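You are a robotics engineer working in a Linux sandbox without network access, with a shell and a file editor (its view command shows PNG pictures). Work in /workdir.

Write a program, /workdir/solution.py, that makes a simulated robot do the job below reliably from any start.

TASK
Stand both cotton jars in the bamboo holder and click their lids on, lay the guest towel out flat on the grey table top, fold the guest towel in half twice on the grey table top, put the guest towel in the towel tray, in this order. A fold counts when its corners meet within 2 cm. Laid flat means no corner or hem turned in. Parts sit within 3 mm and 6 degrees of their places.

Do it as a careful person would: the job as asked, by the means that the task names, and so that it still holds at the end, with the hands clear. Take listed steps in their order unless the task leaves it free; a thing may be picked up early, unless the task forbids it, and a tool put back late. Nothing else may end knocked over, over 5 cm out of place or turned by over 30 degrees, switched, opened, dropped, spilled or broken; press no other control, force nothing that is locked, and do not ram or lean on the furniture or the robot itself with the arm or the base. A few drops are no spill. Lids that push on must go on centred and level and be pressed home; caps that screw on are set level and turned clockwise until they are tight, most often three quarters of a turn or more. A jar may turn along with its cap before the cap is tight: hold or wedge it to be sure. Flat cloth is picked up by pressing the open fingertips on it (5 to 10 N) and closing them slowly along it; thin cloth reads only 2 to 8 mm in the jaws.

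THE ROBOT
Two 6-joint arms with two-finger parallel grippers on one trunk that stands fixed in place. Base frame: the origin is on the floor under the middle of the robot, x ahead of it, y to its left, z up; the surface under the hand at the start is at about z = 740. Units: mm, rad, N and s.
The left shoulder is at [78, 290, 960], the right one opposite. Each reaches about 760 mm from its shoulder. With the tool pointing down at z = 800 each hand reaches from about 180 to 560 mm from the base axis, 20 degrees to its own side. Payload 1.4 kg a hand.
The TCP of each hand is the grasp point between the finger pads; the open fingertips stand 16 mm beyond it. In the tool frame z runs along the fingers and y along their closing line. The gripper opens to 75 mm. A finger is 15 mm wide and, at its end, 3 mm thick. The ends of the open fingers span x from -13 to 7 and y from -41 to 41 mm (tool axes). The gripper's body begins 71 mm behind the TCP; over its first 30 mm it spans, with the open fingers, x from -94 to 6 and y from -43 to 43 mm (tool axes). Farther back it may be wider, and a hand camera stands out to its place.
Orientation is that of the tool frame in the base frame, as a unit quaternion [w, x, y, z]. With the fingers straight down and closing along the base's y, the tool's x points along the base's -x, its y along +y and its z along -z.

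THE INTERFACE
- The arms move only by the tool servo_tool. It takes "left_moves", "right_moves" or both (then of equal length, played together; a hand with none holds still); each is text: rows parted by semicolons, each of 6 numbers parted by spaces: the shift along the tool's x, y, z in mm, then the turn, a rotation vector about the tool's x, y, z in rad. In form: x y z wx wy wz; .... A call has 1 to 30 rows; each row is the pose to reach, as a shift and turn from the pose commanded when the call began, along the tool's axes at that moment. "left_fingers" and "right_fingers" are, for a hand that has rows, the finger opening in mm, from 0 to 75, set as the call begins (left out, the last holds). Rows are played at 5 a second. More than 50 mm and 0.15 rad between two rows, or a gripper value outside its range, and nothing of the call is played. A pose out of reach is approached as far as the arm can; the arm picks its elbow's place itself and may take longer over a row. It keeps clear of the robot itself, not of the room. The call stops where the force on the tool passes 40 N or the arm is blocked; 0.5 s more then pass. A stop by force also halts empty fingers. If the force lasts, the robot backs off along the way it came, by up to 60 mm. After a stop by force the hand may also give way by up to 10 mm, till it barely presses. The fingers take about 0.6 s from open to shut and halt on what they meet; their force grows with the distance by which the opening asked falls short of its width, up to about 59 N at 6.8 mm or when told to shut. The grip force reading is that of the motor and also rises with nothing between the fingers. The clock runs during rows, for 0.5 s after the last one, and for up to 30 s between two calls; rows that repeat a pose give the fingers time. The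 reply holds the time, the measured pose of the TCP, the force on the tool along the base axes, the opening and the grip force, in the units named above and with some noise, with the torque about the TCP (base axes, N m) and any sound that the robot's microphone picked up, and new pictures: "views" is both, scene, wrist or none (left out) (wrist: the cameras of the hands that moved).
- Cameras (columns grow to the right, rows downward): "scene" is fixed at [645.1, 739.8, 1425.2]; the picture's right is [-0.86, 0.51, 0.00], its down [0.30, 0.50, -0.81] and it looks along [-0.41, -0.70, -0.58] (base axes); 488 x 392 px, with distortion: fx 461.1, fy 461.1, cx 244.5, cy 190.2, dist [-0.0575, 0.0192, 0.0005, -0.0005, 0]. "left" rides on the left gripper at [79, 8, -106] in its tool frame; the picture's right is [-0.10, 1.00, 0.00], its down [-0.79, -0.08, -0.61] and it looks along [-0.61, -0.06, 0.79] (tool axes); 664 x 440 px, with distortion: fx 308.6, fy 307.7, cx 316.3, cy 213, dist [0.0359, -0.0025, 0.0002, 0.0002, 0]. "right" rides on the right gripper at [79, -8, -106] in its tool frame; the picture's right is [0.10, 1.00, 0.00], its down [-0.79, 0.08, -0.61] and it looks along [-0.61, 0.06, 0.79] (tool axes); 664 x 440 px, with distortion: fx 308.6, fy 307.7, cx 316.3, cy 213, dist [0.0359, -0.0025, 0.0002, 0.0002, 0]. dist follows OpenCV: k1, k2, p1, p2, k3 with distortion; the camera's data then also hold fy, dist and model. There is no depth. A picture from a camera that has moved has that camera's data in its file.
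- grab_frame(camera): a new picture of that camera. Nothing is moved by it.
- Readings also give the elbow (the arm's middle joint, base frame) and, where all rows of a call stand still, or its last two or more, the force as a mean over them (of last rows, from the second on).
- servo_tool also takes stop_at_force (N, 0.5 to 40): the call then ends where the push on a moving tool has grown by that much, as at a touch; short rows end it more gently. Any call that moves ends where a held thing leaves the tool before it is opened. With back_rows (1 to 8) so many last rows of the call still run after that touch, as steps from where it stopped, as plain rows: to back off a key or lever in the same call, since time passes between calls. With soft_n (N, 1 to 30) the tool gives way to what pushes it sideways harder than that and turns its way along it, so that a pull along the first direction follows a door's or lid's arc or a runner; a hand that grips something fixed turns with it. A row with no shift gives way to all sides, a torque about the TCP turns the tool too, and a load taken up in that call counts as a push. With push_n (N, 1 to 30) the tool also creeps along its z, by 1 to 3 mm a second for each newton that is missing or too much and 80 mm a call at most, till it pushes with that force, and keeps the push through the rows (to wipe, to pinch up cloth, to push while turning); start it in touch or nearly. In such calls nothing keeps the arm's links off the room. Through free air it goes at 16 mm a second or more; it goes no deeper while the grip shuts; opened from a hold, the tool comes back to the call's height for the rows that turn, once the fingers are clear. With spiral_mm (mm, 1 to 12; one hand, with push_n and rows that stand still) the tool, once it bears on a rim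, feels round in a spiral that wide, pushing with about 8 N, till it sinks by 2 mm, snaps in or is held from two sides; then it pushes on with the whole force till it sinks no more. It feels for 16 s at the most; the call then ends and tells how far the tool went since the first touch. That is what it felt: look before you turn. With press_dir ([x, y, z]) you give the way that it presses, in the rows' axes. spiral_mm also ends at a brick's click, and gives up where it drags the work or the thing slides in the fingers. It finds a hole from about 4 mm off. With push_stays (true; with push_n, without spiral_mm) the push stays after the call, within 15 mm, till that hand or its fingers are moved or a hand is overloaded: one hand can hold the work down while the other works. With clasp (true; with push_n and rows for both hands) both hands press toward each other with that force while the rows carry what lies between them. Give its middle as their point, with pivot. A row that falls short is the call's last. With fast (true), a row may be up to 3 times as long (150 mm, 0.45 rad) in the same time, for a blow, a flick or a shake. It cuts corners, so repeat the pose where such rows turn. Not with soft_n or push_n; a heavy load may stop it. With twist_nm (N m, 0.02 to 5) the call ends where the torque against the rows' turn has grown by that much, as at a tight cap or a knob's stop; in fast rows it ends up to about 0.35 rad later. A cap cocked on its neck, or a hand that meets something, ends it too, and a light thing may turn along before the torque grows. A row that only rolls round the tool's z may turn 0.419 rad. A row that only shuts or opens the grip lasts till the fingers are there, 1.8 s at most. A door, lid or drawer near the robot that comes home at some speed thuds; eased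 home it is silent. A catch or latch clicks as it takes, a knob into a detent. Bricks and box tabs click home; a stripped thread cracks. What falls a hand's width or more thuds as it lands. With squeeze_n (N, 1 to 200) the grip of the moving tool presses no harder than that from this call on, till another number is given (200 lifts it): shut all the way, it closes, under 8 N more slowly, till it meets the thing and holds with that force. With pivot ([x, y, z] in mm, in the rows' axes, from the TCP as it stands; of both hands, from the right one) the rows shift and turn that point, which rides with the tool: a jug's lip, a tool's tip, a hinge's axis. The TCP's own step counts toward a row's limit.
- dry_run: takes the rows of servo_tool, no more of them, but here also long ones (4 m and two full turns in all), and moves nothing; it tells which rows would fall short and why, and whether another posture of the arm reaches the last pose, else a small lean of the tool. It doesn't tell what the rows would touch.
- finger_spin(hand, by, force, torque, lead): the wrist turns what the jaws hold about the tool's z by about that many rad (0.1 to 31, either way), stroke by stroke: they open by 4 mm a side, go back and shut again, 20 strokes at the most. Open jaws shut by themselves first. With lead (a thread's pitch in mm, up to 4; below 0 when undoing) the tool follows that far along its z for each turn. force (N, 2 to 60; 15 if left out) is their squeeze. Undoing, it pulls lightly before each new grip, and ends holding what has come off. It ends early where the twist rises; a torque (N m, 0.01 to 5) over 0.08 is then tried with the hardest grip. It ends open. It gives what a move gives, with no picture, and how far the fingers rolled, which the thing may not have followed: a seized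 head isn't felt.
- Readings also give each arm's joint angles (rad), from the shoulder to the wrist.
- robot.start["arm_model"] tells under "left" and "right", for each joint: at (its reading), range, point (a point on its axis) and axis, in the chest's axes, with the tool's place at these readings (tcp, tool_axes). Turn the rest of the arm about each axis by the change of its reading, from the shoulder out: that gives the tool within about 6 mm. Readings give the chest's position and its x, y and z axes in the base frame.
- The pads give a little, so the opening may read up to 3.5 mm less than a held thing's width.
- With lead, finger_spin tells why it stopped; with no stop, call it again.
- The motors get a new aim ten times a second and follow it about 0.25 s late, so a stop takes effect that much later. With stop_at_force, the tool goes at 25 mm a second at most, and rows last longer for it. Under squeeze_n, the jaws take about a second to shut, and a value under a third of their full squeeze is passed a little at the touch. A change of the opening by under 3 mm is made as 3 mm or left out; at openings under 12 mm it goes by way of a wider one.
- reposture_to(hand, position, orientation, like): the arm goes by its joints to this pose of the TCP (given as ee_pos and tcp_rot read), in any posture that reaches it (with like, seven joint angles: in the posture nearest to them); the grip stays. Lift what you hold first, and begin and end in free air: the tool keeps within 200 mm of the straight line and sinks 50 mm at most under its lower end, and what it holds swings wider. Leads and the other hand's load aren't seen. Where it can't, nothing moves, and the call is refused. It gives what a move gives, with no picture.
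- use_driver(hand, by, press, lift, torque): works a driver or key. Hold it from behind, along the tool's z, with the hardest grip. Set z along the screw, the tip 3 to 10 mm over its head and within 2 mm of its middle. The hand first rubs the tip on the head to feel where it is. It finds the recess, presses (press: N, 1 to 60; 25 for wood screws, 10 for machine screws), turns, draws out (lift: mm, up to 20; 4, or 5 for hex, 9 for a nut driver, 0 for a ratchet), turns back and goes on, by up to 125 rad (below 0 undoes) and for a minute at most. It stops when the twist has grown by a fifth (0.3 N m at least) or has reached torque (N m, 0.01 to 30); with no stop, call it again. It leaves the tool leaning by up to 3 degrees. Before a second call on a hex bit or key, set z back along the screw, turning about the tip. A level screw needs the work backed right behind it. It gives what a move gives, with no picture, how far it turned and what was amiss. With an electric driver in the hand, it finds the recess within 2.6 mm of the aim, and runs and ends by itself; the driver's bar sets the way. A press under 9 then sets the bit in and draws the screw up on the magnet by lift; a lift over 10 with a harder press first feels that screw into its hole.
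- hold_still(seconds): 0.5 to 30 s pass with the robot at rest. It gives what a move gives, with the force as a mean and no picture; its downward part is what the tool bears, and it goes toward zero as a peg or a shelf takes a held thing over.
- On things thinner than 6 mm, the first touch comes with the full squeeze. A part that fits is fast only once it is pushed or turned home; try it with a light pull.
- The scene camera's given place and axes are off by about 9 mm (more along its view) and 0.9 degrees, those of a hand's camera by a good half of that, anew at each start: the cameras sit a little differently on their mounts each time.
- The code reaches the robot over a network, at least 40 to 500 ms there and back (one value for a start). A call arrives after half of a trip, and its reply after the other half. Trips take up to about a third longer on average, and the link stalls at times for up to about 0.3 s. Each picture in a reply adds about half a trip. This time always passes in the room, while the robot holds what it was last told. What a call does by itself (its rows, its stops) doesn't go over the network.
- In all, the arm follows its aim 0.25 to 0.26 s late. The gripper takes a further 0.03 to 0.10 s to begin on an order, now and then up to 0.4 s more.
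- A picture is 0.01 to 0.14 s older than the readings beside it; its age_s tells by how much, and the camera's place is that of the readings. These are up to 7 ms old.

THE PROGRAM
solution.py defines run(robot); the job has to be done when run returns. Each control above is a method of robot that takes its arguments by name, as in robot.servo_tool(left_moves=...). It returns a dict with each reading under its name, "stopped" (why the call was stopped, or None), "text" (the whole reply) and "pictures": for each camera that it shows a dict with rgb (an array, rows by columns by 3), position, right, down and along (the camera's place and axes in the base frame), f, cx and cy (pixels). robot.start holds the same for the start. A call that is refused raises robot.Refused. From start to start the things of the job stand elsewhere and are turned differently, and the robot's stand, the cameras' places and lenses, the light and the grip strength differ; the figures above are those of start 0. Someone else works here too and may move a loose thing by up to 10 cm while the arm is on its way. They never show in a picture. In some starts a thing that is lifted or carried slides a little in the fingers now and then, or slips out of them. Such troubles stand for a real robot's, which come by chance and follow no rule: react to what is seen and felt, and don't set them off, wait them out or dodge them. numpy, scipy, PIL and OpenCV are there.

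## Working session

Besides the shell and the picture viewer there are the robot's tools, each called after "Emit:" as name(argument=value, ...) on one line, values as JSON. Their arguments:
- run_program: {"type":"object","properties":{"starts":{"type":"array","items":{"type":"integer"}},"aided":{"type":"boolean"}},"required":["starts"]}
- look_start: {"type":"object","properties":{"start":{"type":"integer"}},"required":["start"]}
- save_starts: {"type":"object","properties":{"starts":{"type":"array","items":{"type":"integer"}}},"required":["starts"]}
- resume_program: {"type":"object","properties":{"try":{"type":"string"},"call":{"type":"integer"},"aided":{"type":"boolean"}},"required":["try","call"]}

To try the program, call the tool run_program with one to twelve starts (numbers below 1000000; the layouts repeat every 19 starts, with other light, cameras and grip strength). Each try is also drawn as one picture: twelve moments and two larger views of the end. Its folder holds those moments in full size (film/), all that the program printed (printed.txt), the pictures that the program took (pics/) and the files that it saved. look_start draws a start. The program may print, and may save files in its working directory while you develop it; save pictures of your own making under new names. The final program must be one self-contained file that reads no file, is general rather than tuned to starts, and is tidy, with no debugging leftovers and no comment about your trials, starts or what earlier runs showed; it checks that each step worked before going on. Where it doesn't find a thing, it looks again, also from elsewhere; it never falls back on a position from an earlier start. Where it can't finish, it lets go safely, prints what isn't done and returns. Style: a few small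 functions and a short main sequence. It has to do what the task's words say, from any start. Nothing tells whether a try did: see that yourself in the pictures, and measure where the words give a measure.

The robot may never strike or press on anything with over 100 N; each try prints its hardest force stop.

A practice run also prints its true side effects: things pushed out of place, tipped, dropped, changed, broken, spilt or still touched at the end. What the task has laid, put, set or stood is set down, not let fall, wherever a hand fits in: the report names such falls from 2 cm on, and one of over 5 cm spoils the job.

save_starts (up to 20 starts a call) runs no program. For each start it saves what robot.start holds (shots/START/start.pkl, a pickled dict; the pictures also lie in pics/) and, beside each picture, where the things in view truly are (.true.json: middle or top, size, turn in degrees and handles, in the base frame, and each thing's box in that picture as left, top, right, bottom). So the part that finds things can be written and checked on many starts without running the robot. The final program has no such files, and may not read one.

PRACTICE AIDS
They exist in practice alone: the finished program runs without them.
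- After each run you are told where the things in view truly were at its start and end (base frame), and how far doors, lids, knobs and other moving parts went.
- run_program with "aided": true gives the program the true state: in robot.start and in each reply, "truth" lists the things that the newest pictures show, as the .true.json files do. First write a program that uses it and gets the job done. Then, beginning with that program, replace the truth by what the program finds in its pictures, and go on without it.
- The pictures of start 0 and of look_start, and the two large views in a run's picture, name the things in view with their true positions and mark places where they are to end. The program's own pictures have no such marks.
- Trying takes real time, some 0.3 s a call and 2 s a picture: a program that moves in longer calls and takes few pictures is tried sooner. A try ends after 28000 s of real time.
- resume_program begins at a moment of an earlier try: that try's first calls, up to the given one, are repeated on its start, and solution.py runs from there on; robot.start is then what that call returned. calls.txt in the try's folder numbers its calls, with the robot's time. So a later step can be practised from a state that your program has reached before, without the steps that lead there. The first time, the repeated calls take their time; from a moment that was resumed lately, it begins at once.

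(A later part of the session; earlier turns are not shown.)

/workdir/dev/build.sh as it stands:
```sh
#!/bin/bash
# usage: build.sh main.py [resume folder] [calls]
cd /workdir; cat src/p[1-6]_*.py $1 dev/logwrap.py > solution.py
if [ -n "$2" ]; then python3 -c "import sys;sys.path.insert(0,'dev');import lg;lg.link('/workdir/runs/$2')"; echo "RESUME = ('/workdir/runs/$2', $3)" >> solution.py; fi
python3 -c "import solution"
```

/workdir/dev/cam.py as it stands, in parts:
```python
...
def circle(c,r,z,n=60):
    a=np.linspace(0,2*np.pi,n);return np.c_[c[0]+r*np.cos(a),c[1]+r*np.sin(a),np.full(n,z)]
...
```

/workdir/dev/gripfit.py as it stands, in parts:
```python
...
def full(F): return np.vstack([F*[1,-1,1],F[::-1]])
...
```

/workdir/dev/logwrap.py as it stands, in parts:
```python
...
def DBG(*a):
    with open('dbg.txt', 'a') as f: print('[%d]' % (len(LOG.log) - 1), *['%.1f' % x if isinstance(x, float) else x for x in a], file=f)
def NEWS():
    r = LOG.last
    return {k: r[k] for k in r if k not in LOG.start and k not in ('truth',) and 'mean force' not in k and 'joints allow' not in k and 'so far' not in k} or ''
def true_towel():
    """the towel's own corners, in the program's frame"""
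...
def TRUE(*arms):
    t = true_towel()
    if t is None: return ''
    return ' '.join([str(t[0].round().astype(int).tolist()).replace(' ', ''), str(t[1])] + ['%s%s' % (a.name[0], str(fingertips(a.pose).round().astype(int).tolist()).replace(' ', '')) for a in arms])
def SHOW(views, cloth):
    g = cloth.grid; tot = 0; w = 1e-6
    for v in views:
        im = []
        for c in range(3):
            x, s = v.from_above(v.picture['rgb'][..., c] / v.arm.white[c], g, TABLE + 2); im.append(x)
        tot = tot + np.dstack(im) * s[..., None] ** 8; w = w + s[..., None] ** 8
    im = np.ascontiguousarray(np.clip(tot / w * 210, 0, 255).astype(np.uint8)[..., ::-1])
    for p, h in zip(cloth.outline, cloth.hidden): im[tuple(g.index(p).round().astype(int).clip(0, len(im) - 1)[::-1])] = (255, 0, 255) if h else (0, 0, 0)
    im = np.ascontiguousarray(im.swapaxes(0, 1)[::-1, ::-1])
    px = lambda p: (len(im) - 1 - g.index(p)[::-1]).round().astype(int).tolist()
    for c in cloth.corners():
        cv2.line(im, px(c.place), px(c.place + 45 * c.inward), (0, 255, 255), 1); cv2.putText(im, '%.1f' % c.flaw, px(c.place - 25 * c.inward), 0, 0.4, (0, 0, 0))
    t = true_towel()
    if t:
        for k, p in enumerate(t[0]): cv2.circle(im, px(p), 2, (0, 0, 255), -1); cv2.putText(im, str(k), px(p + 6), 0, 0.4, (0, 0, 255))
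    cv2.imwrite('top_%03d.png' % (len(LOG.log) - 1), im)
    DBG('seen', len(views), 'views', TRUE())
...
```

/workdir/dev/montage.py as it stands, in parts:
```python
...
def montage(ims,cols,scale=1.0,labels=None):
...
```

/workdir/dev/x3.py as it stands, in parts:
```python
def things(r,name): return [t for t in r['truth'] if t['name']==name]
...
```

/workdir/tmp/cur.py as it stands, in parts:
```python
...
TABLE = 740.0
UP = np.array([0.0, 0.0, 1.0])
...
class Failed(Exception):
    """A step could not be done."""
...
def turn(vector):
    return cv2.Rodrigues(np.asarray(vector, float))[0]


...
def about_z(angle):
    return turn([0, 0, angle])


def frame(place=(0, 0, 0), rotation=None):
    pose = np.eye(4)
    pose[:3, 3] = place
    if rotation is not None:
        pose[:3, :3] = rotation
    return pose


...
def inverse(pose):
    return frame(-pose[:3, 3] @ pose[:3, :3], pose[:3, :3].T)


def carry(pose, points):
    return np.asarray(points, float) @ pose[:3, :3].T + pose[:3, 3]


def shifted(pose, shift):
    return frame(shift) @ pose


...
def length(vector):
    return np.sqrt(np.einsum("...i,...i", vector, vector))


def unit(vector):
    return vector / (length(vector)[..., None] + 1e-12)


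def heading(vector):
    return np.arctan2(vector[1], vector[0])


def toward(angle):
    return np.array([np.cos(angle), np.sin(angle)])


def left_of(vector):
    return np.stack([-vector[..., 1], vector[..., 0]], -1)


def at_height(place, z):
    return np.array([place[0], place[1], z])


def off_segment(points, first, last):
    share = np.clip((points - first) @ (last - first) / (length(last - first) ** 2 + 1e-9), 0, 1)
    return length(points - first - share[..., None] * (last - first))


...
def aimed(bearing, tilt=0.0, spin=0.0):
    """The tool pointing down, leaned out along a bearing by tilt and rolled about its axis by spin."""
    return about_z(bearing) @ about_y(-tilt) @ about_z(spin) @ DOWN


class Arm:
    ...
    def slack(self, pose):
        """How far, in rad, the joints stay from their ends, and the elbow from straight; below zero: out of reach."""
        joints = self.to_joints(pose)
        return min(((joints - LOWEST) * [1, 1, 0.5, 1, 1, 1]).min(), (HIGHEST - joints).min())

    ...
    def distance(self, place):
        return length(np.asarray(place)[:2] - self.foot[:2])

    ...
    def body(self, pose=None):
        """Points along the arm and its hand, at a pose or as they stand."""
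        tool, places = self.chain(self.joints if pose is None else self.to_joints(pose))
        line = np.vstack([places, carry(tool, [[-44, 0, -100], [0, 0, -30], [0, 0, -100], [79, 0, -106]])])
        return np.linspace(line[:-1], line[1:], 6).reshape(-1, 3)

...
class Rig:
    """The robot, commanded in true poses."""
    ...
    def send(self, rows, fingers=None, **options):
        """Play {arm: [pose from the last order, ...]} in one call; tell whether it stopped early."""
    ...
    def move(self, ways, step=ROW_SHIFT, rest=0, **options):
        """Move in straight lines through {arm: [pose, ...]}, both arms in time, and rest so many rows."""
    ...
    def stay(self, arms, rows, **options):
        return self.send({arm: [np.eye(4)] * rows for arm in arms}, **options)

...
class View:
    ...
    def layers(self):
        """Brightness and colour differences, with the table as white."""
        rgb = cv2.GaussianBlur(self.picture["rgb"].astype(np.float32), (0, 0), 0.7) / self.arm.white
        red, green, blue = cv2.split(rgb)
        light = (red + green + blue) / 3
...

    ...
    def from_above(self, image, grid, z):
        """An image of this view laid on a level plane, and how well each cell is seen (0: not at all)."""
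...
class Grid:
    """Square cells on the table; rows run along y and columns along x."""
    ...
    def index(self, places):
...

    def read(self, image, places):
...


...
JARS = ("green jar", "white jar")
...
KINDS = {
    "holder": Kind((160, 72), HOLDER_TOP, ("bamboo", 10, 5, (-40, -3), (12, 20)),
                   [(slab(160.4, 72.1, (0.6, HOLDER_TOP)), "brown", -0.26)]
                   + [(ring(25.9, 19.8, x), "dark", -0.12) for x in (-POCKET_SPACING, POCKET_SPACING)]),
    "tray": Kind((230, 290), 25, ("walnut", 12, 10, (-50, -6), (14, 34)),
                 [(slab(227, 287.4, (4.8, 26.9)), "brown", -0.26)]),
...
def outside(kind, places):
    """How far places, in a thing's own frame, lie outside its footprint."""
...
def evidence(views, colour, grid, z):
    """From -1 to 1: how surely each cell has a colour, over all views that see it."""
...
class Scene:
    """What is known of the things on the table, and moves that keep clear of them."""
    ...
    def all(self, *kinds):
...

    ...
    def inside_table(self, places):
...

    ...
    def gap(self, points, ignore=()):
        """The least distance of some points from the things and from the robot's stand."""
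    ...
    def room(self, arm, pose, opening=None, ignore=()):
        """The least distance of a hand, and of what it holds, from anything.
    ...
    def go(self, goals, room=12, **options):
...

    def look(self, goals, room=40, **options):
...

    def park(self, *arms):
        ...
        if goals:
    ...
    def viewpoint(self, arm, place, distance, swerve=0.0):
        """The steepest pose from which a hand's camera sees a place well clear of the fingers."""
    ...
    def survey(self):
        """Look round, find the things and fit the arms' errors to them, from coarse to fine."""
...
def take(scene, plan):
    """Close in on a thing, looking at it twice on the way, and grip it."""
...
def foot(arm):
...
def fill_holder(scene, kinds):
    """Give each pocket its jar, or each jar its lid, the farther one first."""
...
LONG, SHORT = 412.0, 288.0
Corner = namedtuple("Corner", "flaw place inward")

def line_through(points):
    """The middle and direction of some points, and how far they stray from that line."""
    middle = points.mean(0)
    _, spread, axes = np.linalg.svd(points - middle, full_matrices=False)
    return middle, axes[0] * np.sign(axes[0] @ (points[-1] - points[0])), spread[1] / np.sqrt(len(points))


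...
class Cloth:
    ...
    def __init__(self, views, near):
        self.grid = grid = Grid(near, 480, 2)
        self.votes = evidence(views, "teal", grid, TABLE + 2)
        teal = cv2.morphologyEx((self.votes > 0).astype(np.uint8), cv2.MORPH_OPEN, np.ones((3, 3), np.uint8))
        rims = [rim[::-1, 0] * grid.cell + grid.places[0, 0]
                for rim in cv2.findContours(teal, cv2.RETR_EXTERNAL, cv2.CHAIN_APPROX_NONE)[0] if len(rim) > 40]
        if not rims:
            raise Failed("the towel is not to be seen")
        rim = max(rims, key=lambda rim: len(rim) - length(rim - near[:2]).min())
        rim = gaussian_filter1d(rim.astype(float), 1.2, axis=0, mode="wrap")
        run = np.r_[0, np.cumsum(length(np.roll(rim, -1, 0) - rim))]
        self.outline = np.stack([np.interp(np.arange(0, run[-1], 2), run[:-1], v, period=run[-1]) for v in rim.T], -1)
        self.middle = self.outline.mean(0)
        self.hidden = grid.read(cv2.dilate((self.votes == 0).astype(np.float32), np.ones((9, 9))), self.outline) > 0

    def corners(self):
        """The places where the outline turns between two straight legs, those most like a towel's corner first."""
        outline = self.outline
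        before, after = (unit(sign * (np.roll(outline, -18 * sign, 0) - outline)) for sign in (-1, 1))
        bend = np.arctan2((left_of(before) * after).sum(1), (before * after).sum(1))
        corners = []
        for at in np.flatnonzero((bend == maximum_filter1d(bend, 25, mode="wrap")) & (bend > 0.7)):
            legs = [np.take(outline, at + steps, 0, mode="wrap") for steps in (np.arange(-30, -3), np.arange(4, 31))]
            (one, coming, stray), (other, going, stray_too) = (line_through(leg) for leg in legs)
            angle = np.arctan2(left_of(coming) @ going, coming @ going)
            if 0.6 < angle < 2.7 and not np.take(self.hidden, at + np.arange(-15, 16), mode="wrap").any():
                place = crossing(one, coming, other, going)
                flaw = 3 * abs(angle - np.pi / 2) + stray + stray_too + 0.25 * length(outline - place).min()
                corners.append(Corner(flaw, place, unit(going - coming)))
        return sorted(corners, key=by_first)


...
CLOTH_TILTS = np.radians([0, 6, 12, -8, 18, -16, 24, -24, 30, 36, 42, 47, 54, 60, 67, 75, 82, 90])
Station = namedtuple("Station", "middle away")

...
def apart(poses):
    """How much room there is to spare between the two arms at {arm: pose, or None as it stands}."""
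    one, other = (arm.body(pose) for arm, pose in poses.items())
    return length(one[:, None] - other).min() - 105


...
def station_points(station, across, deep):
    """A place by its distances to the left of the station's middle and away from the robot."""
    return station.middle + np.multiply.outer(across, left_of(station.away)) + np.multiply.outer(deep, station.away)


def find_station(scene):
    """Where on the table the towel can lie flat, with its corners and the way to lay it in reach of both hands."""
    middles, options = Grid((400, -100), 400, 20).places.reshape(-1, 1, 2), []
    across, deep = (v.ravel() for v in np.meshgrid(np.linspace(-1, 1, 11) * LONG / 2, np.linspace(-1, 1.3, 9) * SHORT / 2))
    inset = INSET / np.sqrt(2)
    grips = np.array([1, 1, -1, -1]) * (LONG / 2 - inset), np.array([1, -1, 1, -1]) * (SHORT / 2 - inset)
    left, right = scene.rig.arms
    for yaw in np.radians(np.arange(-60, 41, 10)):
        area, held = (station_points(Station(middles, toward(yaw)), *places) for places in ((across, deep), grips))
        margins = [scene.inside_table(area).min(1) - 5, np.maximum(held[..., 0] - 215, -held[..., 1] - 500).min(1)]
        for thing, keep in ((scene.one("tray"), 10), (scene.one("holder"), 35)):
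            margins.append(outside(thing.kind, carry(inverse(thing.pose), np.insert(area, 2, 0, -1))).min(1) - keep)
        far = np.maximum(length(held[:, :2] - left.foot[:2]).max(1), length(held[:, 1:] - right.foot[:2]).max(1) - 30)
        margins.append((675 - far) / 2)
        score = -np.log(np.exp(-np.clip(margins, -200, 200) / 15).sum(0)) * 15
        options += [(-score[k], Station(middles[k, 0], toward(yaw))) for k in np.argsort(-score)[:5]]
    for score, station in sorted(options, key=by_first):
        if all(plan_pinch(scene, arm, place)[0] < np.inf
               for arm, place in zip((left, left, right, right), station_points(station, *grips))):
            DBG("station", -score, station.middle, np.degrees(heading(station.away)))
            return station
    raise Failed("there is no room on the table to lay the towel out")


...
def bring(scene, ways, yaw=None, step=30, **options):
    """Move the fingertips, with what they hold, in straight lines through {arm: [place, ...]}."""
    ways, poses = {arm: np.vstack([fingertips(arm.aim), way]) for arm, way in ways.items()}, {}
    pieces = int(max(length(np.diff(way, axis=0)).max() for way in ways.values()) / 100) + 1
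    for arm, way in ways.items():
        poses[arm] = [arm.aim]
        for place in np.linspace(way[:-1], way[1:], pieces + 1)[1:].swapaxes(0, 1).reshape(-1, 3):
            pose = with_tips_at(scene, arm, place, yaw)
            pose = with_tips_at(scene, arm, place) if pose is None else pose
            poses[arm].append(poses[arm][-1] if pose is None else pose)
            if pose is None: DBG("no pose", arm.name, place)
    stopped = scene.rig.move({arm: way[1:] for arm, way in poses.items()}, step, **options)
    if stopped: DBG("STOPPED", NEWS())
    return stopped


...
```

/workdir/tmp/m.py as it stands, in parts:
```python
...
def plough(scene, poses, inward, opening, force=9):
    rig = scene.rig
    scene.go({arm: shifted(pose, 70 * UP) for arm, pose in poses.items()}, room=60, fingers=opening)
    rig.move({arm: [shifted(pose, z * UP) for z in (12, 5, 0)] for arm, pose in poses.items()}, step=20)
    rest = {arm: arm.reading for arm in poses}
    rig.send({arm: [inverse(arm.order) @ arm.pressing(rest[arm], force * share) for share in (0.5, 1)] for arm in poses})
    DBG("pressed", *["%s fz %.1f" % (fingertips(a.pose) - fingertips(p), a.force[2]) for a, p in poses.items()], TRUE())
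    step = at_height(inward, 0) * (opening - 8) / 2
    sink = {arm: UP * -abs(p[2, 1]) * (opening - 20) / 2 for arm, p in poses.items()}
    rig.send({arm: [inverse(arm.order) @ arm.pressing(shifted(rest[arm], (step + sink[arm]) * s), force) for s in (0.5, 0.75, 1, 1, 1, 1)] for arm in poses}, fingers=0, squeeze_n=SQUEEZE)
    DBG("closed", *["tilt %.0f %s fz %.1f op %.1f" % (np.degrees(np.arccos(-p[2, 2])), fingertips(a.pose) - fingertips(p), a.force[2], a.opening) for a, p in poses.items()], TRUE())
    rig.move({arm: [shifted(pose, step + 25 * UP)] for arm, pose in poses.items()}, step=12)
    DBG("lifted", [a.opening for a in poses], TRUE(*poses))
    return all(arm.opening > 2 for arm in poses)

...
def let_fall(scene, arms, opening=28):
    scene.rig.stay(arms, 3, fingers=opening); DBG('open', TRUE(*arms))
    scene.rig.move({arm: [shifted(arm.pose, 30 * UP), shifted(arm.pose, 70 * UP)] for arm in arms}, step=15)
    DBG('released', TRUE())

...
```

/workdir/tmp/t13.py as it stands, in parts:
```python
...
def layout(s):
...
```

View /workdir/tmp/v.png

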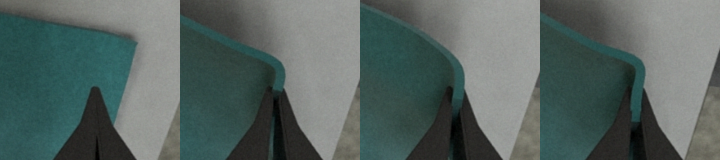

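```bash
cd /workdir; cp src/p6_towel.py dev/p6_old.py; cat > src/p6_towel.py <<'E'


# ---------------------------------------------------------------- seeing the towel

LONG, SHORT = 412.0, 290.0
Corner = namedtuple("Corner", "flaw place inward")


def line_through(points):
    """The middle and direction of some points, and how far they stray from that line."""
    middle = points.mean(0)
    _, spread, axes = np.linalg.svd(points - middle, full_matrices=False)
    return middle, axes[0] * np.sign(axes[0] @ (points[-1] - points[0])), spread[1] / np.sqrt(len(points))


def crossing(point, direction, other, other_direction):
    return point + direction * ((other - point) @ left_of(other_direction)) / (direction @ left_of(other_direction))


class Cloth:
    """The towel's outline, anticlockwise in steps of 2 mm, as some views show it at a height over the table."""

    def __init__(self, views, near, height=3):
        self.views, self.grid = views, Grid(near, 480, 2)
        votes = evidence(views, "teal", self.grid, TABLE + height)
        self.teal = cv2.morphologyEx((votes > 0).astype(np.uint8), cv2.MORPH_OPEN, np.ones((3, 3), np.uint8))
        rims = [rim[::-1, 0] * self.grid.cell + self.grid.places[0, 0]
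                for rim in cv2.findContours(self.teal, cv2.RETR_EXTERNAL, cv2.CHAIN_APPROX_NONE)[0] if len(rim) > 40]
        if not rims:
            raise Failed("the towel is not to be seen")
        rim = max(rims, key=lambda rim: len(rim) - length(rim - near[:2]).min())
        rim = gaussian_filter1d(rim.astype(float), 1.2, axis=0, mode="wrap")
        run = np.r_[0, np.cumsum(length(np.roll(rim, -1, 0) - rim))]
        self.outline = np.stack([np.interp(np.arange(0, run[-1], 2), run[:-1], v, period=run[-1]) for v in rim.T], -1)
        self.middle = self.outline.mean(0)
        self.share = cv2.contourArea(self.outline.astype(np.float32)) / (LONG * SHORT)
        self.hidden = self.grid.read(cv2.dilate((votes == 0).astype(np.float32), np.ones((9, 9))), self.outline) > 0

    @cached_property
    def corners(self):
        """The places where the outline turns between two straight legs, those most like a towel's corner first."""
        outline = self.outline
        before, after = (unit(sign * (np.roll(outline, -18 * sign, 0) - outline)) for sign in (-1, 1))
        bend = np.arctan2((left_of(before) * after).sum(1), (before * after).sum(1))
        corners = []
        for at in np.flatnonzero((bend == maximum_filter1d(bend, 25, mode="wrap")) & (bend > 0.7)):
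            legs = [np.take(outline, at + steps, 0, mode="wrap") for steps in (np.arange(-30, -3), np.arange(4, 31))]
            (one, coming, stray), (other, going, stray_too) = (line_through(leg) for leg in legs)
            angle = np.arctan2(left_of(coming) @ going, coming @ going)
            if 0.6 < angle < 2.7 and not np.take(self.hidden, at + np.arange(-15, 16), mode="wrap").any():
                place = crossing(one, coming, other, going)
                flaw = 3 * abs(angle - np.pi / 2) + stray + stray_too + 0.25 * length(outline - place).min()
                corners.append(Corner(flaw, place, unit(going - coming)))
        return sorted(corners, key=by_first)

    def corner_near(self, place, reach, flaw=np.inf):
        near = [corner for corner in self.corners if length(corner.place - place) < reach and corner.flaw < flaw]
        return min(near, key=lambda corner: length(corner.place - place), default=None)

    def box(self, away):
        """The corners of the tightest rectangle round the towel: far left, far right, near left, near right."""
        box = cv2.boxPoints(cv2.minAreaRect(self.outline.astype(np.float32))).astype(float)
        box = box[np.argsort(-box @ away)]
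        return np.vstack([pair[np.argsort(-pair @ left_of(away))] for pair in (box[:2], box[2:])])

    @cached_property
    def creases(self):
        """How much darker each cell is than those round it, as along the edge of a layer that lies on another."""
        total, weight = 0.0, 1e-6
        for view in self.views:
            light, seen = view.from_above(view.layers["light"], self.grid, TABLE + 8)
            total, weight = total + (1 - light / (cv2.GaussianBlur(light, (0, 0), 3) + 0.01)) * seen**4, weight + seen**4
        return total / weight

    def edge_shows(self, start, direction):
        """How plainly an edge, begun at a corner about along a direction, goes on over other cloth."""
        inner, best = cv2.erode(self.teal, np.ones((13, 13), np.uint8)), 0.0
        for angle in heading(direction) + np.linspace(-0.2, 0.2, 21):
            line = start + np.arange(40, 300, 2)[:, None] * toward(angle)
            line = line[self.grid.read(inner, line) > 0.5][:40]
            if len(line) > 20:
                best = max(best, np.median(self.grid.read(self.creases, line)))
        return best


def look_at(scene, places, distance):
    """Views of {arm: place}, at once where the arms leave each other room."""
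    poses = {arm: scene.viewpoint(arm, at_height(place, TABLE), distance) for arm, place in places.items()}
    poses = {arm: pose for arm, pose in poses.items() if pose is not None}
    if len(poses) == 2 and apart(poses) > 15:
        return scene.look(poses, room=90, fingers=75)
    views = []
    for arm, pose in poses.items():
        other = scene.rig.other(arm)
        if not holds(other):
            scene.park(other)
        if apart({arm: pose, other: None}) > 0:
            views += scene.look({arm: pose}, room=90, fingers=75)
    return views


def see_towel(scene, near, height=3):
    """Look at the towel with the free hands, from place to place, till all of its outline has been seen."""
    arms, tried = [arm for arm in scene.rig.arms if not holds(arm)], [near + 1000]
    aside = left_of(unit(near)) * 70 * (len(arms) - 1)
    views = look_at(scene, {arm: near + arm.side * aside for arm in arms}, 420)
    for _ in range(7):
        cloth = Cloth(views, near, height)
        hidden = cloth.outline[cloth.hidden]
        hidden = hidden[length(hidden[:, None] - tried).min(1, initial=99) > 70]
        if len(arms) == 1:
            hidden = hidden[length(hidden - scene.rig.other(arms[0]).place[:2]) > 230]
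        if not len(hidden):
            break
        tried.append(hidden[(length(hidden[:, None] - hidden) < 120).sum(1).argmax()])
        place = tried[-1] + 20 * unit(tried[-1] - cloth.middle)
        views += look_at(scene, {min(arms, key=lambda arm: arm.distance(place)): place}, 400)
    SHOW(views, cloth)
    return cloth


# ---------------------------------------------------------------- gripping and carrying cloth

CLOTH_TILTS = np.radians([0, 6, 12, -8, 18, -16, 24, -24, 30, 36, 42, 47, 54, 60, 67, 75, 82, 90])
PINCH_INSET, PINCH_OPENING, LAYER = 45.0, 60, 2.7
# To take so many layers by their edge: how far in the inner finger stands, the opening, the roll toward the edge.
BITES = {1: (24, 42, 0.08), 2: (31, 47, 0.28), 4: (42, 66, 0.25)}
Grip = namedtuple("Grip", "cost pose opening sweep")
NO_GRIP = Grip(np.inf, None, 0, None)


def fingertips(pose):
    return carry(pose, [-4.6 * np.tanh(10 * pose[2, 0]), 0, 16])


def tips_at(place, rotation):
    return frame(place - fingertips(frame(rotation=rotation)), rotation)


def yaw_of(pose):
    return heading(-left_of(pose[:2, 1]))


def holds(arm):
    return 1.2 < arm.opening < 25


def apart(poses):
    """How much room there is to spare between the two arms at {arm: pose, or None as it stands}."""
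    one, other = (arm.body(pose) for arm, pose in poses.items())
    return length(one[:, None] - other).min() - 105


def first_possible(scene, arm, poses, opening):
    """The first of some poses that is in reach and has room; the fingertips may be on the table or in the tray."""
    tray = scene.one("tray")
    for pose in poses:
        within = outside("tray", carry(inverse(tray.pose), fingertips(pose))) < -8 - opening / 2
        if arm.slack(pose) > 0.06 and scene.room(arm, shifted(pose, 12 * UP), opening, [tray] * int(within)) > 9:
            return pose
    return None


def carrying(scene, arm, place, yaw=None):
    """The most upright pose with the shut fingertips at a place."""
    bearing = arm.bearing(place)
    spin = 0 if yaw is None else yaw - bearing
    return first_possible(scene, arm, (tips_at(place, aimed(bearing, tilt, spin)) for tilt in CLOTH_TILTS), 10)


def plan_pinch(scene, arm, place):
    """The easiest way to pinch up the top layer at a place."""
    best = NO_GRIP
    for swerve in sorted(np.radians(np.arange(-75, 76, 15)), key=abs):
        if abs(swerve) >= best.cost:
            break
        poses = (tips_at(at_height(place, TABLE + 1), aimed(arm.bearing(place) + swerve, tilt)) for tilt in CLOTH_TILTS)
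        pose = first_possible(scene, arm, poses, PINCH_OPENING)
        if pose is not None:
            cost = abs(swerve) + 2 * np.arccos(-pose[2, 2]) ** 2
            best = min(best, Grip(cost, pose, PINCH_OPENING, np.zeros(3)), key=by_first)
    return best


def plan_bite(scene, arm, edge, inward, layers, floor=TABLE):
    """The ways to take cloth by its edge: one finger pins it, the other sweeps the edge up against that one."""
    bite, opening, roll = BITES[layers]
    middle = at_height(edge + inward * (bite - 1.5 - opening / 2 * np.cos(roll)), floor)
    middle[2] += max(LAYER * layers - np.sin(roll) * opening / 2, np.sin(roll) * opening / 2) - 1.5
    sweep, grips = at_height(inward * (opening - 8), -np.sin(roll) * (opening - 20)) / 2, []
    for side in (1, -1):
        rolled = turn(at_height(-roll * left_of(inward), 0))
        poses = (tips_at(middle, rolled @ aimed(heading(side * left_of(inward)), tilt)) for tilt in CLOTH_TILTS[:12])
        pose = first_possible(scene, arm, poses, opening)
        if pose is not None:
            grips.append(Grip(np.arccos(-pose[2, 2]) - 0.3 * min(arm.slack(pose), 0.5), pose, opening, sweep))
    return sorted(grips, key=by_first)


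def grasp(scene, grips, force=9):
    """Press the open fingertips down at {arm: grip}, shut them and lift a little; tell whether all hold cloth."""
    rig, opening = scene.rig, next(iter(grips.values())).opening
    scene.go({arm: shifted(grip.pose, 95 * UP) for arm, grip in grips.items()}, room=85, fingers=opening)
    rig.move({arm: [shifted(grip.pose, z * UP) for z in (12, 5, 0)] for arm, grip in grips.items()}, step=22)
    rests = {arm: arm.reading for arm in grips}

    def pressing(shares, sweeps):
        return {arm: [inverse(arm.order) @ arm.pressing(shifted(rests[arm], grip.sweep * sweep), force * share)
                      for share, sweep in zip(shares, sweeps)] for arm, grip in grips.items()}

    rig.send(pressing((0.5, 1), (0, 0)))
    DBG("pressed", *["%s fz %.1f" % (fingertips(a.pose) - fingertips(g.pose), a.force[2]) for a, g in grips.items()], TRUE())
    rig.send(pressing([1] * 6, (0.5, 0.75, 1, 1, 1, 1)), fingers=0, squeeze_n=40)
    rig.move({arm: [shifted(grip.pose, grip.sweep + 25 * UP)] for arm, grip in grips.items()}, step=12)
    DBG("lifted", *["%s tilt %.0f op %.1f" % (a.name, np.degrees(np.arccos(-g.pose[2, 2])), a.opening) for a, g in grips.items()], TRUE(*grips))
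    return all(holds(arm) for arm in grips)


def bring(scene, ways, yaws=None, step=30, **options):
    """Move the fingertips, with what they hold, in straight lines through {arm: [place, ...]}."""
    ways, poses = {arm: np.vstack([fingertips(arm.aim), way]) for arm, way in ways.items()}, {}
    pieces = int(max(length(np.diff(way, axis=0)).max() for way in ways.values()) / 110) + 1
    for arm, way in ways.items():
        poses[arm] = [arm.aim]
        for place in np.linspace(way[:-1], way[1:], pieces + 1)[1:].swapaxes(0, 1).reshape(-1, 3):
            pose = carrying(scene, arm, place, yaws and yaws[arm])
            poses[arm].append(poses[arm][-1] if pose is None else pose)
            if pose is None: DBG("no pose", arm.name, place)
    if scene.rig.move({arm: way[1:] for arm, way in poses.items()}, step, **options):
        DBG("STOPPED", NEWS())
        scene.go({arm: way[-1] for arm, way in poses.items()}, step=step)


def release(scene, *arms, opening=30):
    scene.rig.stay(arms, 3, fingers=opening)
    scene.rig.move({arm: [shifted(arm.pose, 30 * UP), shifted(arm.pose, 75 * UP)] for arm in arms}, step=15)
    DBG("released", TRUE())


# ---------------------------------------------------------------- laying the towel out

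Station = namedtuple("Station", "middle away")
GRIP_INSET = 13.0
# The hands' way when they lay the hanging towel down: how far from the station's middle, and how high.
LAY = np.array([(-175, 325), (-125, 275), (-50, 200), (35, 115), (100, 40), (124, 10)])


def station_points(station, across, deep):
    """A place by its distances to the left of the station's middle and away from the robot."""
    return station.middle + np.multiply.outer(across, left_of(station.away)) + np.multiply.outer(deep, station.away)


def laying_way(station, arm, span):
    return np.c_[station_points(station, arm.side * span / 2, LAY[:, 0]), TABLE + LAY[:, 1]]


def plan_hem(scene, ends, goals, away):
    """Grips for both hands near the ends of a hem, and their yaws to bring it to {arm: places}, facing a way."""
    along, grips, yaws = unit(ends[1] - ends[0]), {}, {}
    for arm, end in zip(scene.rig.arms, ends):
        for grip in plan_bite(scene, arm, end + arm.side * GRIP_INSET * along, left_of(along), 1)[::-1]:
            yaw = yaw_of(grip.pose) + heading(away) - heading(left_of(along))
            if all(carrying(scene, arm, place, yaw) is not None for place in goals[arm]):
                grips[arm], yaws[arm] = grip, yaw
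        if arm not in grips:
            return None
    return grips, yaws


def find_station(scene):
    """Where on the table the towel can lie flat, with every step of the work in reach."""
    middles, options = Grid((400, -100), 400, 15).places.reshape(-1, 1, 2), []
    across, deep = (v.ravel() for v in np.meshgrid(np.linspace(-1, 1, 11) * LONG / 2, np.linspace(-1, 1, 9) * SHORT / 2))
    corners = np.array([1, -1, 1, -1]) * LONG / 2, np.array([1, 1, -1, -1]) * SHORT / 2
    feet = np.array([arm.foot[:2] for arm in scene.rig.arms * 2])
    for yaw in np.radians(np.arange(-60, 41, 10)):
        area, held = (station_points(Station(middles, toward(yaw)), *places) for places in ((across, deep), corners))
        margins = [scene.inside_table(area).min(1) - 5, np.maximum(held[..., 0] - 255, -held[..., 1] - 520).min(1),
                   (690 - length(held - feet).max(1)) / 2.5]
        for thing, keep in ((scene.one("tray"), 10), (scene.one("holder"), 30)):
            margins.append(outside(thing.kind, carry(inverse(thing.pose), np.insert(area, 2, 0, -1))).min(1) - keep)
        score = -np.log(np.exp(-np.clip(margins, -200, 200) / 15).sum(0)) * 15
        options += [(-score[k], Station(middles[k, 0].astype(float), toward(yaw))) for k in np.argsort(-score)[:12]]
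    for score, station in sorted(options, key=by_first):
        flat = station_points(station, *corners)
        ways = {arm: laying_way(station, arm, LONG - 2 * GRIP_INSET)[[0, -1]] for arm in scene.rig.arms}
        if (all(plan_hem(scene, flat[2:] + off * station.away, ways, station.away) for off in (-10, 20))
                and plan_second_fold(scene, np.r_[flat[:2], (flat[:2] + flat[2:]) / 2])):
            DBG("station", -score, station.middle, np.degrees(heading(station.away)))
            return station
    raise Failed("there is no room on the table to lay the towel out")


def pinch_first(scene, choices):
    """Pinch the towel at the first of some {arm: place} that is in reach, pressing harder if it comes up empty."""
    for choice in choices:
        grips = {arm: plan_pinch(scene, arm, place) for arm, place in choice.items()}
        poses = {arm: grips[arm].pose if arm in grips else None for arm in scene.rig.arms}
        if max(grip.cost for grip in grips.values()) < np.inf:
            scene.park(*[arm for arm in poses if arm not in grips and not holds(arm)])
            if apart(poses) < 0:
                continue
            for force in (9, 15):
                if grasp(scene, grips, force):
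                    return True
                grips = {arm: grip for arm, grip in grips.items() if not holds(arm)}
            return False
    return False


def spot_on(corner):
    return corner.place + PINCH_INSET * corner.inward


def trail(scene, station, arm):
    """Lift the towel by what one hand holds, and draw it out across the station."""
    end = station_points(station, arm.side * (LONG / 2 + 10), -40)
    starts = [station_points(station, -arm.side * across, -40) for across in range(280, -200, -20)]
    start = next(place for place in starts if scene.gap(at_height(place, TABLE)[None]) > 80
                 and carrying(scene, arm, at_height(place, TABLE + 490)) is not None)
    bring(scene, {arm: [at_height((arm.place[:2] + start) / 2, TABLE + 300), at_height(start, TABLE + 490)]}, rest=2)
    bring(scene, {arm: [at_height(end, TABLE + max(40, 490 - length(start - end)))]})
    DBG("trailed", arm.opening, TRUE(arm))


def span_of(arms):
    return length(fingertips(arms[0].pose) - fingertips(arms[1].pose))


def spread(scene, station):
    """Lift the towel by both hands, stretch it between them and lay it down; tell where they let go."""
    arms = scene.rig.arms
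    span = max(span_of(arms) - 20, 220)
    bring(scene, {arm: laying_way(station, arm, span)[:1] for arm in arms})
    while span < 490 and span - span_of(arms) < 20 and all(holds(arm) for arm in arms):
        span += 35
        bring(scene, {arm: laying_way(station, arm, span)[:1] for arm in arms}, step=12)
    span = span_of(arms)
    DBG("taut", span, [a.opening for a in arms], TRUE(*arms))
    bring(scene, {arm: laying_way(station, arm, span) for arm in arms})
    held = np.array([fingertips(arm.pose)[:2] for arm in arms])
    release(scene, *arms, opening=50)
    return held


def spread_from_heap(scene, station, cloth, first):
    """Hang the towel by one corner, take what then trails last, which is a corner too, and spread it by both."""
    def promise(corner):
        return corner.flaw if corner.flaw < 2.5 and not first else 15 - length(corner.place - cloth.middle) / 30

    spots = [spot_on(corner) for corner in sorted(cloth.corners, key=promise)] + [cloth.middle]
    if not pinch_first(scene, [{arm: place} for place in spots
                               for arm in sorted(scene.rig.arms, key=lambda arm: arm.distance(place))]):
        return None
    one, two = sorted(scene.rig.arms, key=holds, reverse=True)
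    trail(scene, station, one)
    if not holds(one):
        return None
    cloth = see_towel(scene, station_points(station, two.side * 110, -40))
    corners = sorted(cloth.corners, key=lambda corner: corner.flaw - length(corner.place - one.place[:2]) / 12)
    return spread(scene, station) if pinch_first(scene, [{two: spot_on(corner)} for corner in corners]) else None


def spread_from_peak(scene, station, cloth, held):
    """The towel lies doubled along its diagonal: spread it by the upper free corner and that one's far neighbour."""
    choices = []
    for peak in cloth.corners:
        other = held[length(held - peak.place).argmax()]
        if peak.flaw < 5 and off_segment(peak.place, *held) > 110:
            leg = max((about_z(angle)[:2, :2] @ peak.inward for angle in (-np.pi / 4, np.pi / 4)),
                      key=lambda leg: leg @ (other - peak.place))
            corner = cloth.corner_near(other, 75)
            places = sorted([spot_on(peak), other if corner is None else spot_on(corner)],
                            key=lambda place: -place @ left_of(station.away))
            DBG("peak", peak.place, peak.flaw, "shows %.3f" % cloth.edge_shows(peak.place, leg))
            choices.append((peak.flaw - 200 * cloth.edge_shows(peak.place, leg), dict(zip(scene.rig.arms, places))))
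    return spread(scene, station) if pinch_first(scene, [choice for _, choice in sorted(choices, key=by_first)]) else None


def near_hem(cloth, station):
    """The ends of the towel's near side, if that is long and straight and the towel lies mostly open behind it."""
    box = cloth.box(station.away)
    along = unit(box[3] - box[2])
    course = unit(np.roll(cloth.outline, -3, 0) - np.roll(cloth.outline, 3, 0))
    side = cloth.outline[(course @ along > 0.85) & ((cloth.outline - box[2]) @ left_of(along) < 45)]
    if cloth.share < 0.55 or len(side) < 140:
        return None
    ends = side[[(side @ along).argmin(), (side @ along).argmax()]]
    corners = [cloth.corner_near(end, 15, 4) for end in ends]
    return np.array([end if corner is None else corner.place for end, corner in zip(ends, corners)])


def spread_from_hem(scene, station, ends):
    """Take the near hem by its ends, let the towel hang out and lay it down again; tell whether that was done."""
    span = length(ends[1] - ends[0]) - 2 * GRIP_INSET
    ways = {arm: laying_way(station, arm, span) for arm in scene.rig.arms}
    plan = plan_hem(scene, ends, {arm: way[[0, -1]] for arm, way in ways.items()}, station.away)
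    if plan is None:
        along = unit(ends[1] - ends[0])
        places = [end + 32 * (arm.side * along + left_of(along)) for arm, end in zip(scene.rig.arms, ends)]
        return pinch_first(scene, [dict(zip(scene.rig.arms, places))]) and spread(scene, station)
    if grasp(scene, plan[0]):
        bring(scene, {arm: way[:1] for arm, way in ways.items()}, plan[1], rest=2)
        DBG("hanging", TRUE(*ways))
        bring(scene, ways, plan[1])
        release(scene, *ways)


def flat_corners(cloth, station):
    """The towel's four corners, if it lies flat with its long sides across."""
    corners = [cloth.corner_near(place, 30, 4) for place in cloth.box(station.away)]
    if any(corner is None for corner in corners):
        return None
    places = np.array([corner.place for corner in corners])
    sides = length(places[[0, 2, 0, 1]] - places[[1, 3, 2, 3]])
    DBG("sides", sides, "share %.2f" % cloth.share, places.round().tolist())
    return places if cloth.share > 0.94 and abs(sides - [LONG, LONG, SHORT, SHORT]).max() < 14 else None


def hands_off(scene):
    """Set down whatever cloth the hands still hold, and take them off it."""
    arms = [arm for arm in scene.rig.arms if holds(arm)]
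    if arms:
        bring(scene, {arm: [at_height(fingertips(arm.pose), TABLE + 30)] for arm in arms})
    arms = [arm for arm in scene.rig.arms if arm.opening < 25]
    if arms:
        release(scene, *arms, opening=50)


def lay_flat(scene, station, near):
    """Spread the towel till it lies flat where it can be folded, and tell its corners."""
    held, hem_tries = None, 0
    for count in range(ROUNDS):
        cloth = see_towel(scene, near)
        corners, ends = flat_corners(cloth, station), near_hem(cloth, station)
        DBG("ROUND", count, "share %.2f" % cloth.share, "hem", ends is not None and ends.round().tolist())
        if corners is not None and plan_first_fold(scene, corners):
            return corners
        if ends is not None and hem_tries < 4:
            spread_from_hem(scene, station, ends)
            held, hem_tries = None, hem_tries + 1
        elif held is not None and length(held[0] - held[1]) > 365:
            spread_from_peak(scene, station, cloth, held)
            held = None
        else:
            held, hem_tries = spread_from_heap(scene, station, cloth, count == 0), 0
        hands_off(scene)
        near = station.middle
    raise Failed("the towel would not lie flat")


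# ---------------------------------------------------------------- folding the towel and putting it away

ROUNDS = 9
# The hands' way over a fold: the share of the way, and the height as a share of the highest.
ARCH = np.array([(0.25, 0.7), (0.55, 1), (0.78, 0.78), (0.94, 0.3), (1, 0)])


def arch(start, goal, low, high):
    return np.c_[start + ARCH[:, :1] * (goal - start), TABLE + low + ARCH[:, 1] * (high - low)]


def first_fold_ways(scene, corners):
    along, away = unit(corners[1] - corners[0]), unit(corners[0] + corners[1] - corners[2] - corners[3])
    return {arm: arch(near + arm.side * GRIP_INSET * along + BITES[1][0] * away,
                      far + arm.side * GRIP_INSET * along - 20 * away, 14, 85)
            for arm, far, near in zip(scene.rig.arms, corners[:2], corners[2:])}


def plan_first_fold(scene, corners):
    goals = {arm: way[[1, -1]] for arm, way in first_fold_ways(scene, corners).items()}
    return plan_hem(scene, corners[2:], goals, left_of(unit(corners[1] - corners[0])))


def corner_again(view, place, height):
    """Where a corner is now, as one view shows it near where it was."""
    corner = Cloth([view], place, height).corner_near(place, 35, 6)
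    DBG("again", view.arm.name, place, corner and corner.place - place)
    return place if corner is None else corner.place


def fold_once(scene, corners):
    """Lay the near hem on the far one; tell whether both hands brought it there."""
    arms = scene.rig.arms
    grips, yaws = plan_first_fold(scene, corners)
    if not grasp(scene, grips):
        return False
    bring(scene, {arm: way[:2] for arm, way in first_fold_ways(scene, corners).items()}, yaws, step=18)
    corners = np.r_[[corner_again(view, far, 3) for view, far in zip(scene.rig.views(*arms), corners)], corners[2:]]
    bring(scene, {arm: way[2:] for arm, way in first_fold_ways(scene, corners).items()}, yaws, step=15)
    DBG("over", TRUE(*arms))
    brought = all(holds(arm) for arm in arms)
    release(scene, *arms)
    return brought


def second_fold_way(start, goal, inward):
    along = unit(goal - start)
    return arch(start + 50 * inward + BITES[2][0] * along, goal + 50 * inward - 24 * along, 26, 120)


def plan_second_fold(scene, strip):
    """The easiest way to lay one end of a strip on the other: arm, grip, the two hem corners, the way to the spine."""
    plans = []
    for arm, (start, goal) in itertools.product(scene.rig.arms, (strip[:2], strip[1::-1])):
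        along, inward = unit(goal - start), unit(strip[2] + strip[3] - strip[0] - strip[1])
        inward = left_of(along) * np.sign(left_of(along) @ inward)
        lift = plan_put_away(scene, (start + goal) / 2 + inward * SHORT / 4, along)
        for grip in plan_bite(scene, arm, start + 50 * inward, along, 2) if lift else []:
            poses = [carrying(scene, arm, place, yaw_of(grip.pose)) for place in second_fold_way(start, goal, inward)]
            if all(pose is not None for pose in poses):
                plans.append((grip.cost + lift[0] + np.arccos(-poses[-1][2, 2]), arm, grip, start, goal, inward))
    return min(plans, key=by_first)[1:] if plans else None


def fold_again(scene, station, cloth):
    """Lay one end of the folded towel on the other; tell which way it went, or None if it didn't get there."""
    strip = cloth.box(station.away)
    DBG("strip", strip.round().tolist(), "share %.2f" % cloth.share)
    plan = plan_second_fold(scene, strip)
    if plan is None:
        return None
    arm, grip, start, goal, inward = plan
    scene.park(scene.rig.other(arm))
    if not grasp(scene, {arm: grip}):
        return None
    yaws = {arm: yaw_of(grip.pose)}
    bring(scene, {arm: second_fold_way(start, goal, inward)[:3]}, yaws, step=18)
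    goal = corner_again(scene.rig.views(arm)[0], goal, 6)
    bring(scene, {arm: second_fold_way(start, goal, inward)[3:]}, yaws, step=15)
    DBG("over", TRUE(arm))
    brought = holds(arm)
    release(scene, arm, opening=34)
    return unit(goal - start) if brought else None


# The hand's way when it lifts the folded towel by its spine: how far toward the open end, and how high.
LIFT = np.array([(0, 14), (8, 45), (45, 110), (110, 185), (160, 235), (165, 275)])


def lifting_way(spine, inward, floor):
    return np.c_[spine + (BITES[4][0] + LIFT[:, :1]) * inward, floor + LIFT[:, 1]]


def plan_put_away(scene, spine, inward):
    """The easiest way to take the folded towel by its spine and lay it in the tray: cost, arm, grip, yaw and way."""
    tray, plans = scene.one("tray"), []
    for arm, lie in itertools.product(scene.rig.arms, (tray.pose[:2, 1], -tray.pose[:2, 1])):
        way = lifting_way(tray.place[:2] - lie * 108, lie, TABLE + 6)[::-1]
        for grip in plan_bite(scene, arm, spine, inward, 4) if arm.distance(tray.place) < 600 else []:
            yaw = yaw_of(grip.pose) + heading(lie) - heading(inward)
            poses = [carrying(scene, arm, place, yaw) for place in way[[0, -1]]]
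            if all(pose is not None for pose in poses):
                plans.append((grip.cost + max(0, -poses[-1][:2, 2] @ lie), arm, grip, yaw, way))
    return min(plans, key=by_first, default=None)


def put_away(scene, cloth, inward):
    """Carry the folded towel into the tray; tell whether it got there."""
    box = cloth.box(inward)
    DBG("packet", box.round().tolist(), "share %.2f" % cloth.share)
    spine, inward = box[2:].mean(0), unit(box[0] - box[2])
    plan = plan_put_away(scene, spine, inward)
    if plan is None:
        return False
    _, arm, grip, yaw, way = plan
    scene.park(scene.rig.other(arm))
    if not grasp(scene, {arm: grip}, 12):
        return False
    bring(scene, {arm: lifting_way(spine, inward, TABLE)[1:]}, {arm: yaw_of(grip.pose)}, step=20)
    DBG("hanging", arm.opening, TRUE(arm))
    bring(scene, {arm: way[:1]}, {arm: yaw}, step=20, rest=3)
    bring(scene, {arm: way[1:]}, {arm: yaw}, step=15)
    DBG("down", arm.opening, TRUE(arm))
    brought = holds(arm)
    release(scene, arm, opening=45)
    return brought
E
cat > dev/e16.py <<'E'

def run(robot):
    global SCENE
    rig = Rig(robot)
    SCENE = scene = Scene(rig)
    scene.survey()
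    fill_holder(scene, JARS)
    fill_holder(scene, ("lid",))
    DBG("TOWEL")
    heap = scene.one("towel"); scene.things.remove(heap)
    station = find_station(scene)
    corners = lay_flat(scene, station, heap.place[:2])
    DBG("FLAT", TRUE())
    if not fold_once(scene, corners): return
    cloth = see_towel(scene, corners[:2].mean(0) - 70 * station.away, 8)
    DBG("FOLD1", REL())
    way = fold_again(scene, station, cloth)
    if way is None: return
    cloth = see_towel(scene, cloth.middle + 100 * way, 12)
    DBG("FOLD2", REL())
    put_away(scene, cloth, way)
    see_towel(scene, scene.one("tray").place[:2], 18)
    DBG("TRAY", REL())
    scene.park(*rig.arms)
E
sed -i 's/for c in cloth.corners():/for c in cloth.corners:/' dev/logwrap.py
cat >> dev/logwrap.py <<'E'
def REL():
    t = true_towel()
    if t is None: return ''
    T = t[0]; o = T[np.argmin(T[:, 2])]
    d = lambda a, b: int(round(length((T[a] - T[b])[:2])))
    return 'REL %s short pairs %d %d long pairs %d %d diag %d %d open %.2f' % (str([[int(round(v)) for v in (p - [o[0], o[1], 740])] for p in T]).replace(' ', ''), d(0, 1), d(2, 3), d(1, 2), d(0, 3), d(0, 2), d(1, 3), t[1])
E
dev/build.sh dev/e16.py; cat > tmp/t14.py <<'E'
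import sys;sys.path.insert(0,'/workdir/tmp');from t13 import *
ims=[]
for s in range(19):
    sc,tw=layout(s);t0=time.time();print(s,end=' ')
    im=np.full((300,400,3),255,np.uint8);px=lambda p:np.stack([200-np.asarray(p)[...,1]/4,260-np.asarray(p)[...,0]/4],-1).round().astype(np.int32)
    for t in sc.things:
        z=S.KINDS[t.kind].size
        if len(z)==2: cv2.polylines(im,[px(S.carry(t.pose,np.array([[1,1,0],[1,-1,0],[-1,-1,0],[-1,1,0]])*[z[0]/2,z[1]/2,0]))],True,(0,0,0))
    cv2.rectangle(im,px([168,437]).tolist(),px([-68,-437]).tolist(),(150,150,150))
    for a in sc.rig.arms: cv2.circle(im,px(a.foot).tolist(),660//4,(255,200,200))
    for k,p in enumerate(tw):cv2.circle(im,px(p).tolist(),2,(0,0,255) if k==2 else (0,160,0),-1)
    try:
        st=S.find_station(sc);F=S.station_points(st,np.array([1,-1,1,-1])*206,np.array([1,1,-1,-1])*145);cv2.polylines(im,[px(F[[0,1,3,2]])],True,(160,160,0),2)
        arm,g,a,b,n=S.plan_second_fold(sc,np.r_[F[:2],(F[:2]+F[2:])/2]);cv2.arrowedLine(im,px(a+50*n).tolist(),px(b+50*n).tolist(),(255,0,0) if arm.side>0 else (0,0,255))
        c,arm2,g2,yaw,way=S.plan_put_away(sc,(a+b)/2+72*n,S.unit(b-a));cv2.arrowedLine(im,px(way[0]).tolist(),px(way[-1]).tolist(),(0,0,255))
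        tl=lambda p:round(np.degrees(np.arccos(-p[2,2])))
        G,Y=S.plan_first_fold(sc,F)
        print('hem',[(tl(G[k].pose),round(np.degrees(Y[k])),tl(S.carrying(sc,k,S.first_fold_ways(sc,F)[k][-1],Y[k]))) for k in G],'f2',arm.name,tl(g.pose),tl(S.carrying(sc,arm,S.second_fold_way(a,b,n)[-1],S.yaw_of(g.pose))),'tray',tl(g2.pose),end=' ')
    except S.Failed as e:print(e,end='')
    print('%.1fs'%(time.time()-t0));ims.append(im)
cv2.imwrite('tmp/v.png',montage(ims,5,0.8,[str(i) for i in range(19)]))
E
python3 tmp/t14.py
```

```text
0 station -6.830248708283994 [ 460. -145.] 0.0 Traceback (most recent call last):
  File "/workdir/tmp/t14.py", line 17, in <module>
    G,Y=S.plan_first_fold(sc,F)
    ^^^
TypeError: cannot unpack non-iterable NoneType object
```

View /workdir/tmp/v.png

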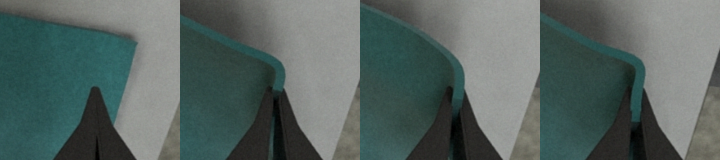

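```bash
cd /workdir; cat > tmp/t15.py <<'E'
import sys;sys.path.insert(0,'/workdir/tmp');from t13 import *
sc,tw=layout(0);st=S.find_station(sc);F=S.station_points(st,np.array([1,-1,1,-1])*206,np.array([1,1,-1,-1])*145);print(F)
print([(t.kind,t.place) for t in sc.things])
W=S.first_fold_ways(sc,F)
for arm,e in zip(sc.rig.arms,F[2:]):
    for g in S.plan_bite(sc,arm,e-[0,13*arm.side],np.array([1.,0]),1):
        print(arm.name,g.cost,S.yaw_of(g.pose),[S.carrying(sc,arm,p,S.yaw_of(g.pose)) is not None for p in W[arm]],W[arm][-1])
E
python3 tmp/t15.py
```

```text
station -6.830248708283994 [ 460. -145.] 0.0 [[ 605.   61.]
 [ 605. -351.]
 [ 315.   61.]
 [ 315. -351.]]
[('holder', array([527., 192., 740.])), ('table', array([ 538., -100.,  740.])), ('tray', array([ 388., -475.,  740.])), ('green jar', array([543.1, 231.9, 748. ])), ('lid', array([543.1, 231.9, 812. ])), ('green jar', array([510.9, 152.1, 748. ])), ('lid', array([510.9, 152.1, 812. ]))]
left -0.07000000000000067 -1.5707963267948966 [True, True, True, True, False] [585.  48. 754.]
right -0.07000000000000067 1.5707963267948966 [True, True, True, True, True] [ 585. -338.  754.]
right 0.39849272300543903 -1.5707963267948966 [True, True, True, True, True] [ 585. -338.  754.]
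```

```bash
cd /workdir; python3 - <<'E'
p='src/p6_towel.py';s=open(p).read()
old=s[s.index('def carrying('):s.index('def plan_pinch(')]
new='''def carrying(scene, arm, place, yaw=None):
    """The most upright pose with the shut fingertips at a place."""
    bearing = arm.bearing(place)
    leans = sorted(itertools.product(CLOTH_TILTS, (0, 0.6, -0.6, 1.2, -1.2)), key=lambda lean: abs(lean[0]) + abs(lean[1]) / 4)
    rotations = (aimed(bearing + swerve, tilt, (bearing if yaw is None else yaw) - bearing - swerve) for tilt, swerve in leans)
    return first_possible(scene, arm, (tips_at(place, rotation) for rotation in rotations), 10)


'''
s=s.replace(old,new)
s=s.replace('''                and plan_second_fold(scene, np.r_''','''                and plan_first_fold(scene, flat) and plan_second_fold(scene, np.r_''')
open(p,'w').write(s)
E
dev/build.sh dev/e16.py; python3 tmp/t14.py
```

```text
0 station -4.0773926522490065 [ 475. -130.] 0.0 hem [(5, -90, 24), (5, 90, 6)] f2 right 20 36 tray 16 2.6s
1 station -10.162043732590632 [ 400. -265.] 0.0 hem [(5, -90, 24), (5, -90, 0)] f2 right 17 6 tray 14 3.0s
2 station -0.37129271071750725 [ 490. -130.] 0.0 hem [(5, -90, 30), (5, 90, 12)] f2 right 24 36 tray 19 2.4s
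3 station -59.59153962093729 [505.  65.] -50.0 hem [(5, 40, 54), (9, 40, 30)] f2 left 39 47 tray 14 16.2s
4 station 32.095430574747425 [ 460. -145.] 0.0 hem [(5, -90, 24), (5, 90, 6)] f2 right 20 30 tray 16 2.8s
5 station -1.1115882300609625 [475.  20.] -10.0 hem [(5, 80, 18), (5, 80, 6)] f2 right 16 60 tray 23 2.5s
6 station -26.281635689030892 [520.   5.] 40.0 hem [(5, -50, 0), (5, -50, 54)] f2 left 16 75 tray 38 33.7s
7 station -6.369146376822588 [ 505. -130.] 0.0 hem [(5, -90, 36), (5, 90, 12)] f2 right 24 42 tray 19 4.4s
8 station -19.96906132133872 [ 430. -400.] 10.0 hem [(24, -80, 67), (5, -80, 24)] f2 right 24 18 tray 14 4.3s
9 station 19.954750507941657 [460. -55.] 0.0 hem [(5, -90, 12), (5, 90, 6)] f2 right 17 42 tray 19 2.1s
10 station -1.4394075976604999 [460. -40.] 0.0 hem [(5, -90, 12), (5, 90, 6)] f2 right 17 42 tray 19 2.4s
11 station 15.748563991997704 [460. -10.] 0.0 hem [(5, -90, 6), (5, 90, 6)] f2 right 17 47 tray 19 2.4s
12 station 7.13914343127203 [490.  20.] 0.0 hem [(5, -90, 12), (5, 90, 18)] f2 right 20 60 tray 28 2.4s
13 station 15.351895869070178 [ 460. -115.] 0.0 hem [(5, -90, 18), (5, 90, 6)] f2 right 17 30 tray 16 2.2s
14 station 33.084737170507054 [460. -85.] 0.0 hem [(5, -90, 12), (5, 90, 6)] f2 right 17 36 tray 16 2.3s
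15 station -2.6926667219545304 [ 415. -160.] 0.0 hem [(5, -90, 12), (5, -90, 0)] f2 right 16 18 tray 14 2.2s
16 station 13.597900726701566 [ 445. -250.] 0.0 hem [(5, -90, 30), (5, -90, 6)] f2 right 20 18 tray 14 2.7s
17 station 43.47477208753452 [460.  35.] 0.0 hem [(5, -90, 6), (5, 90, 12)] f2 left 17 42 tray 38 2.0s
18 station -4.464553678314818 [490. 110.] -29.999999999999996 hem [(5, 60, 36), (5, 60, 0)] f2 left 34 30 tray 44 19.5s
```

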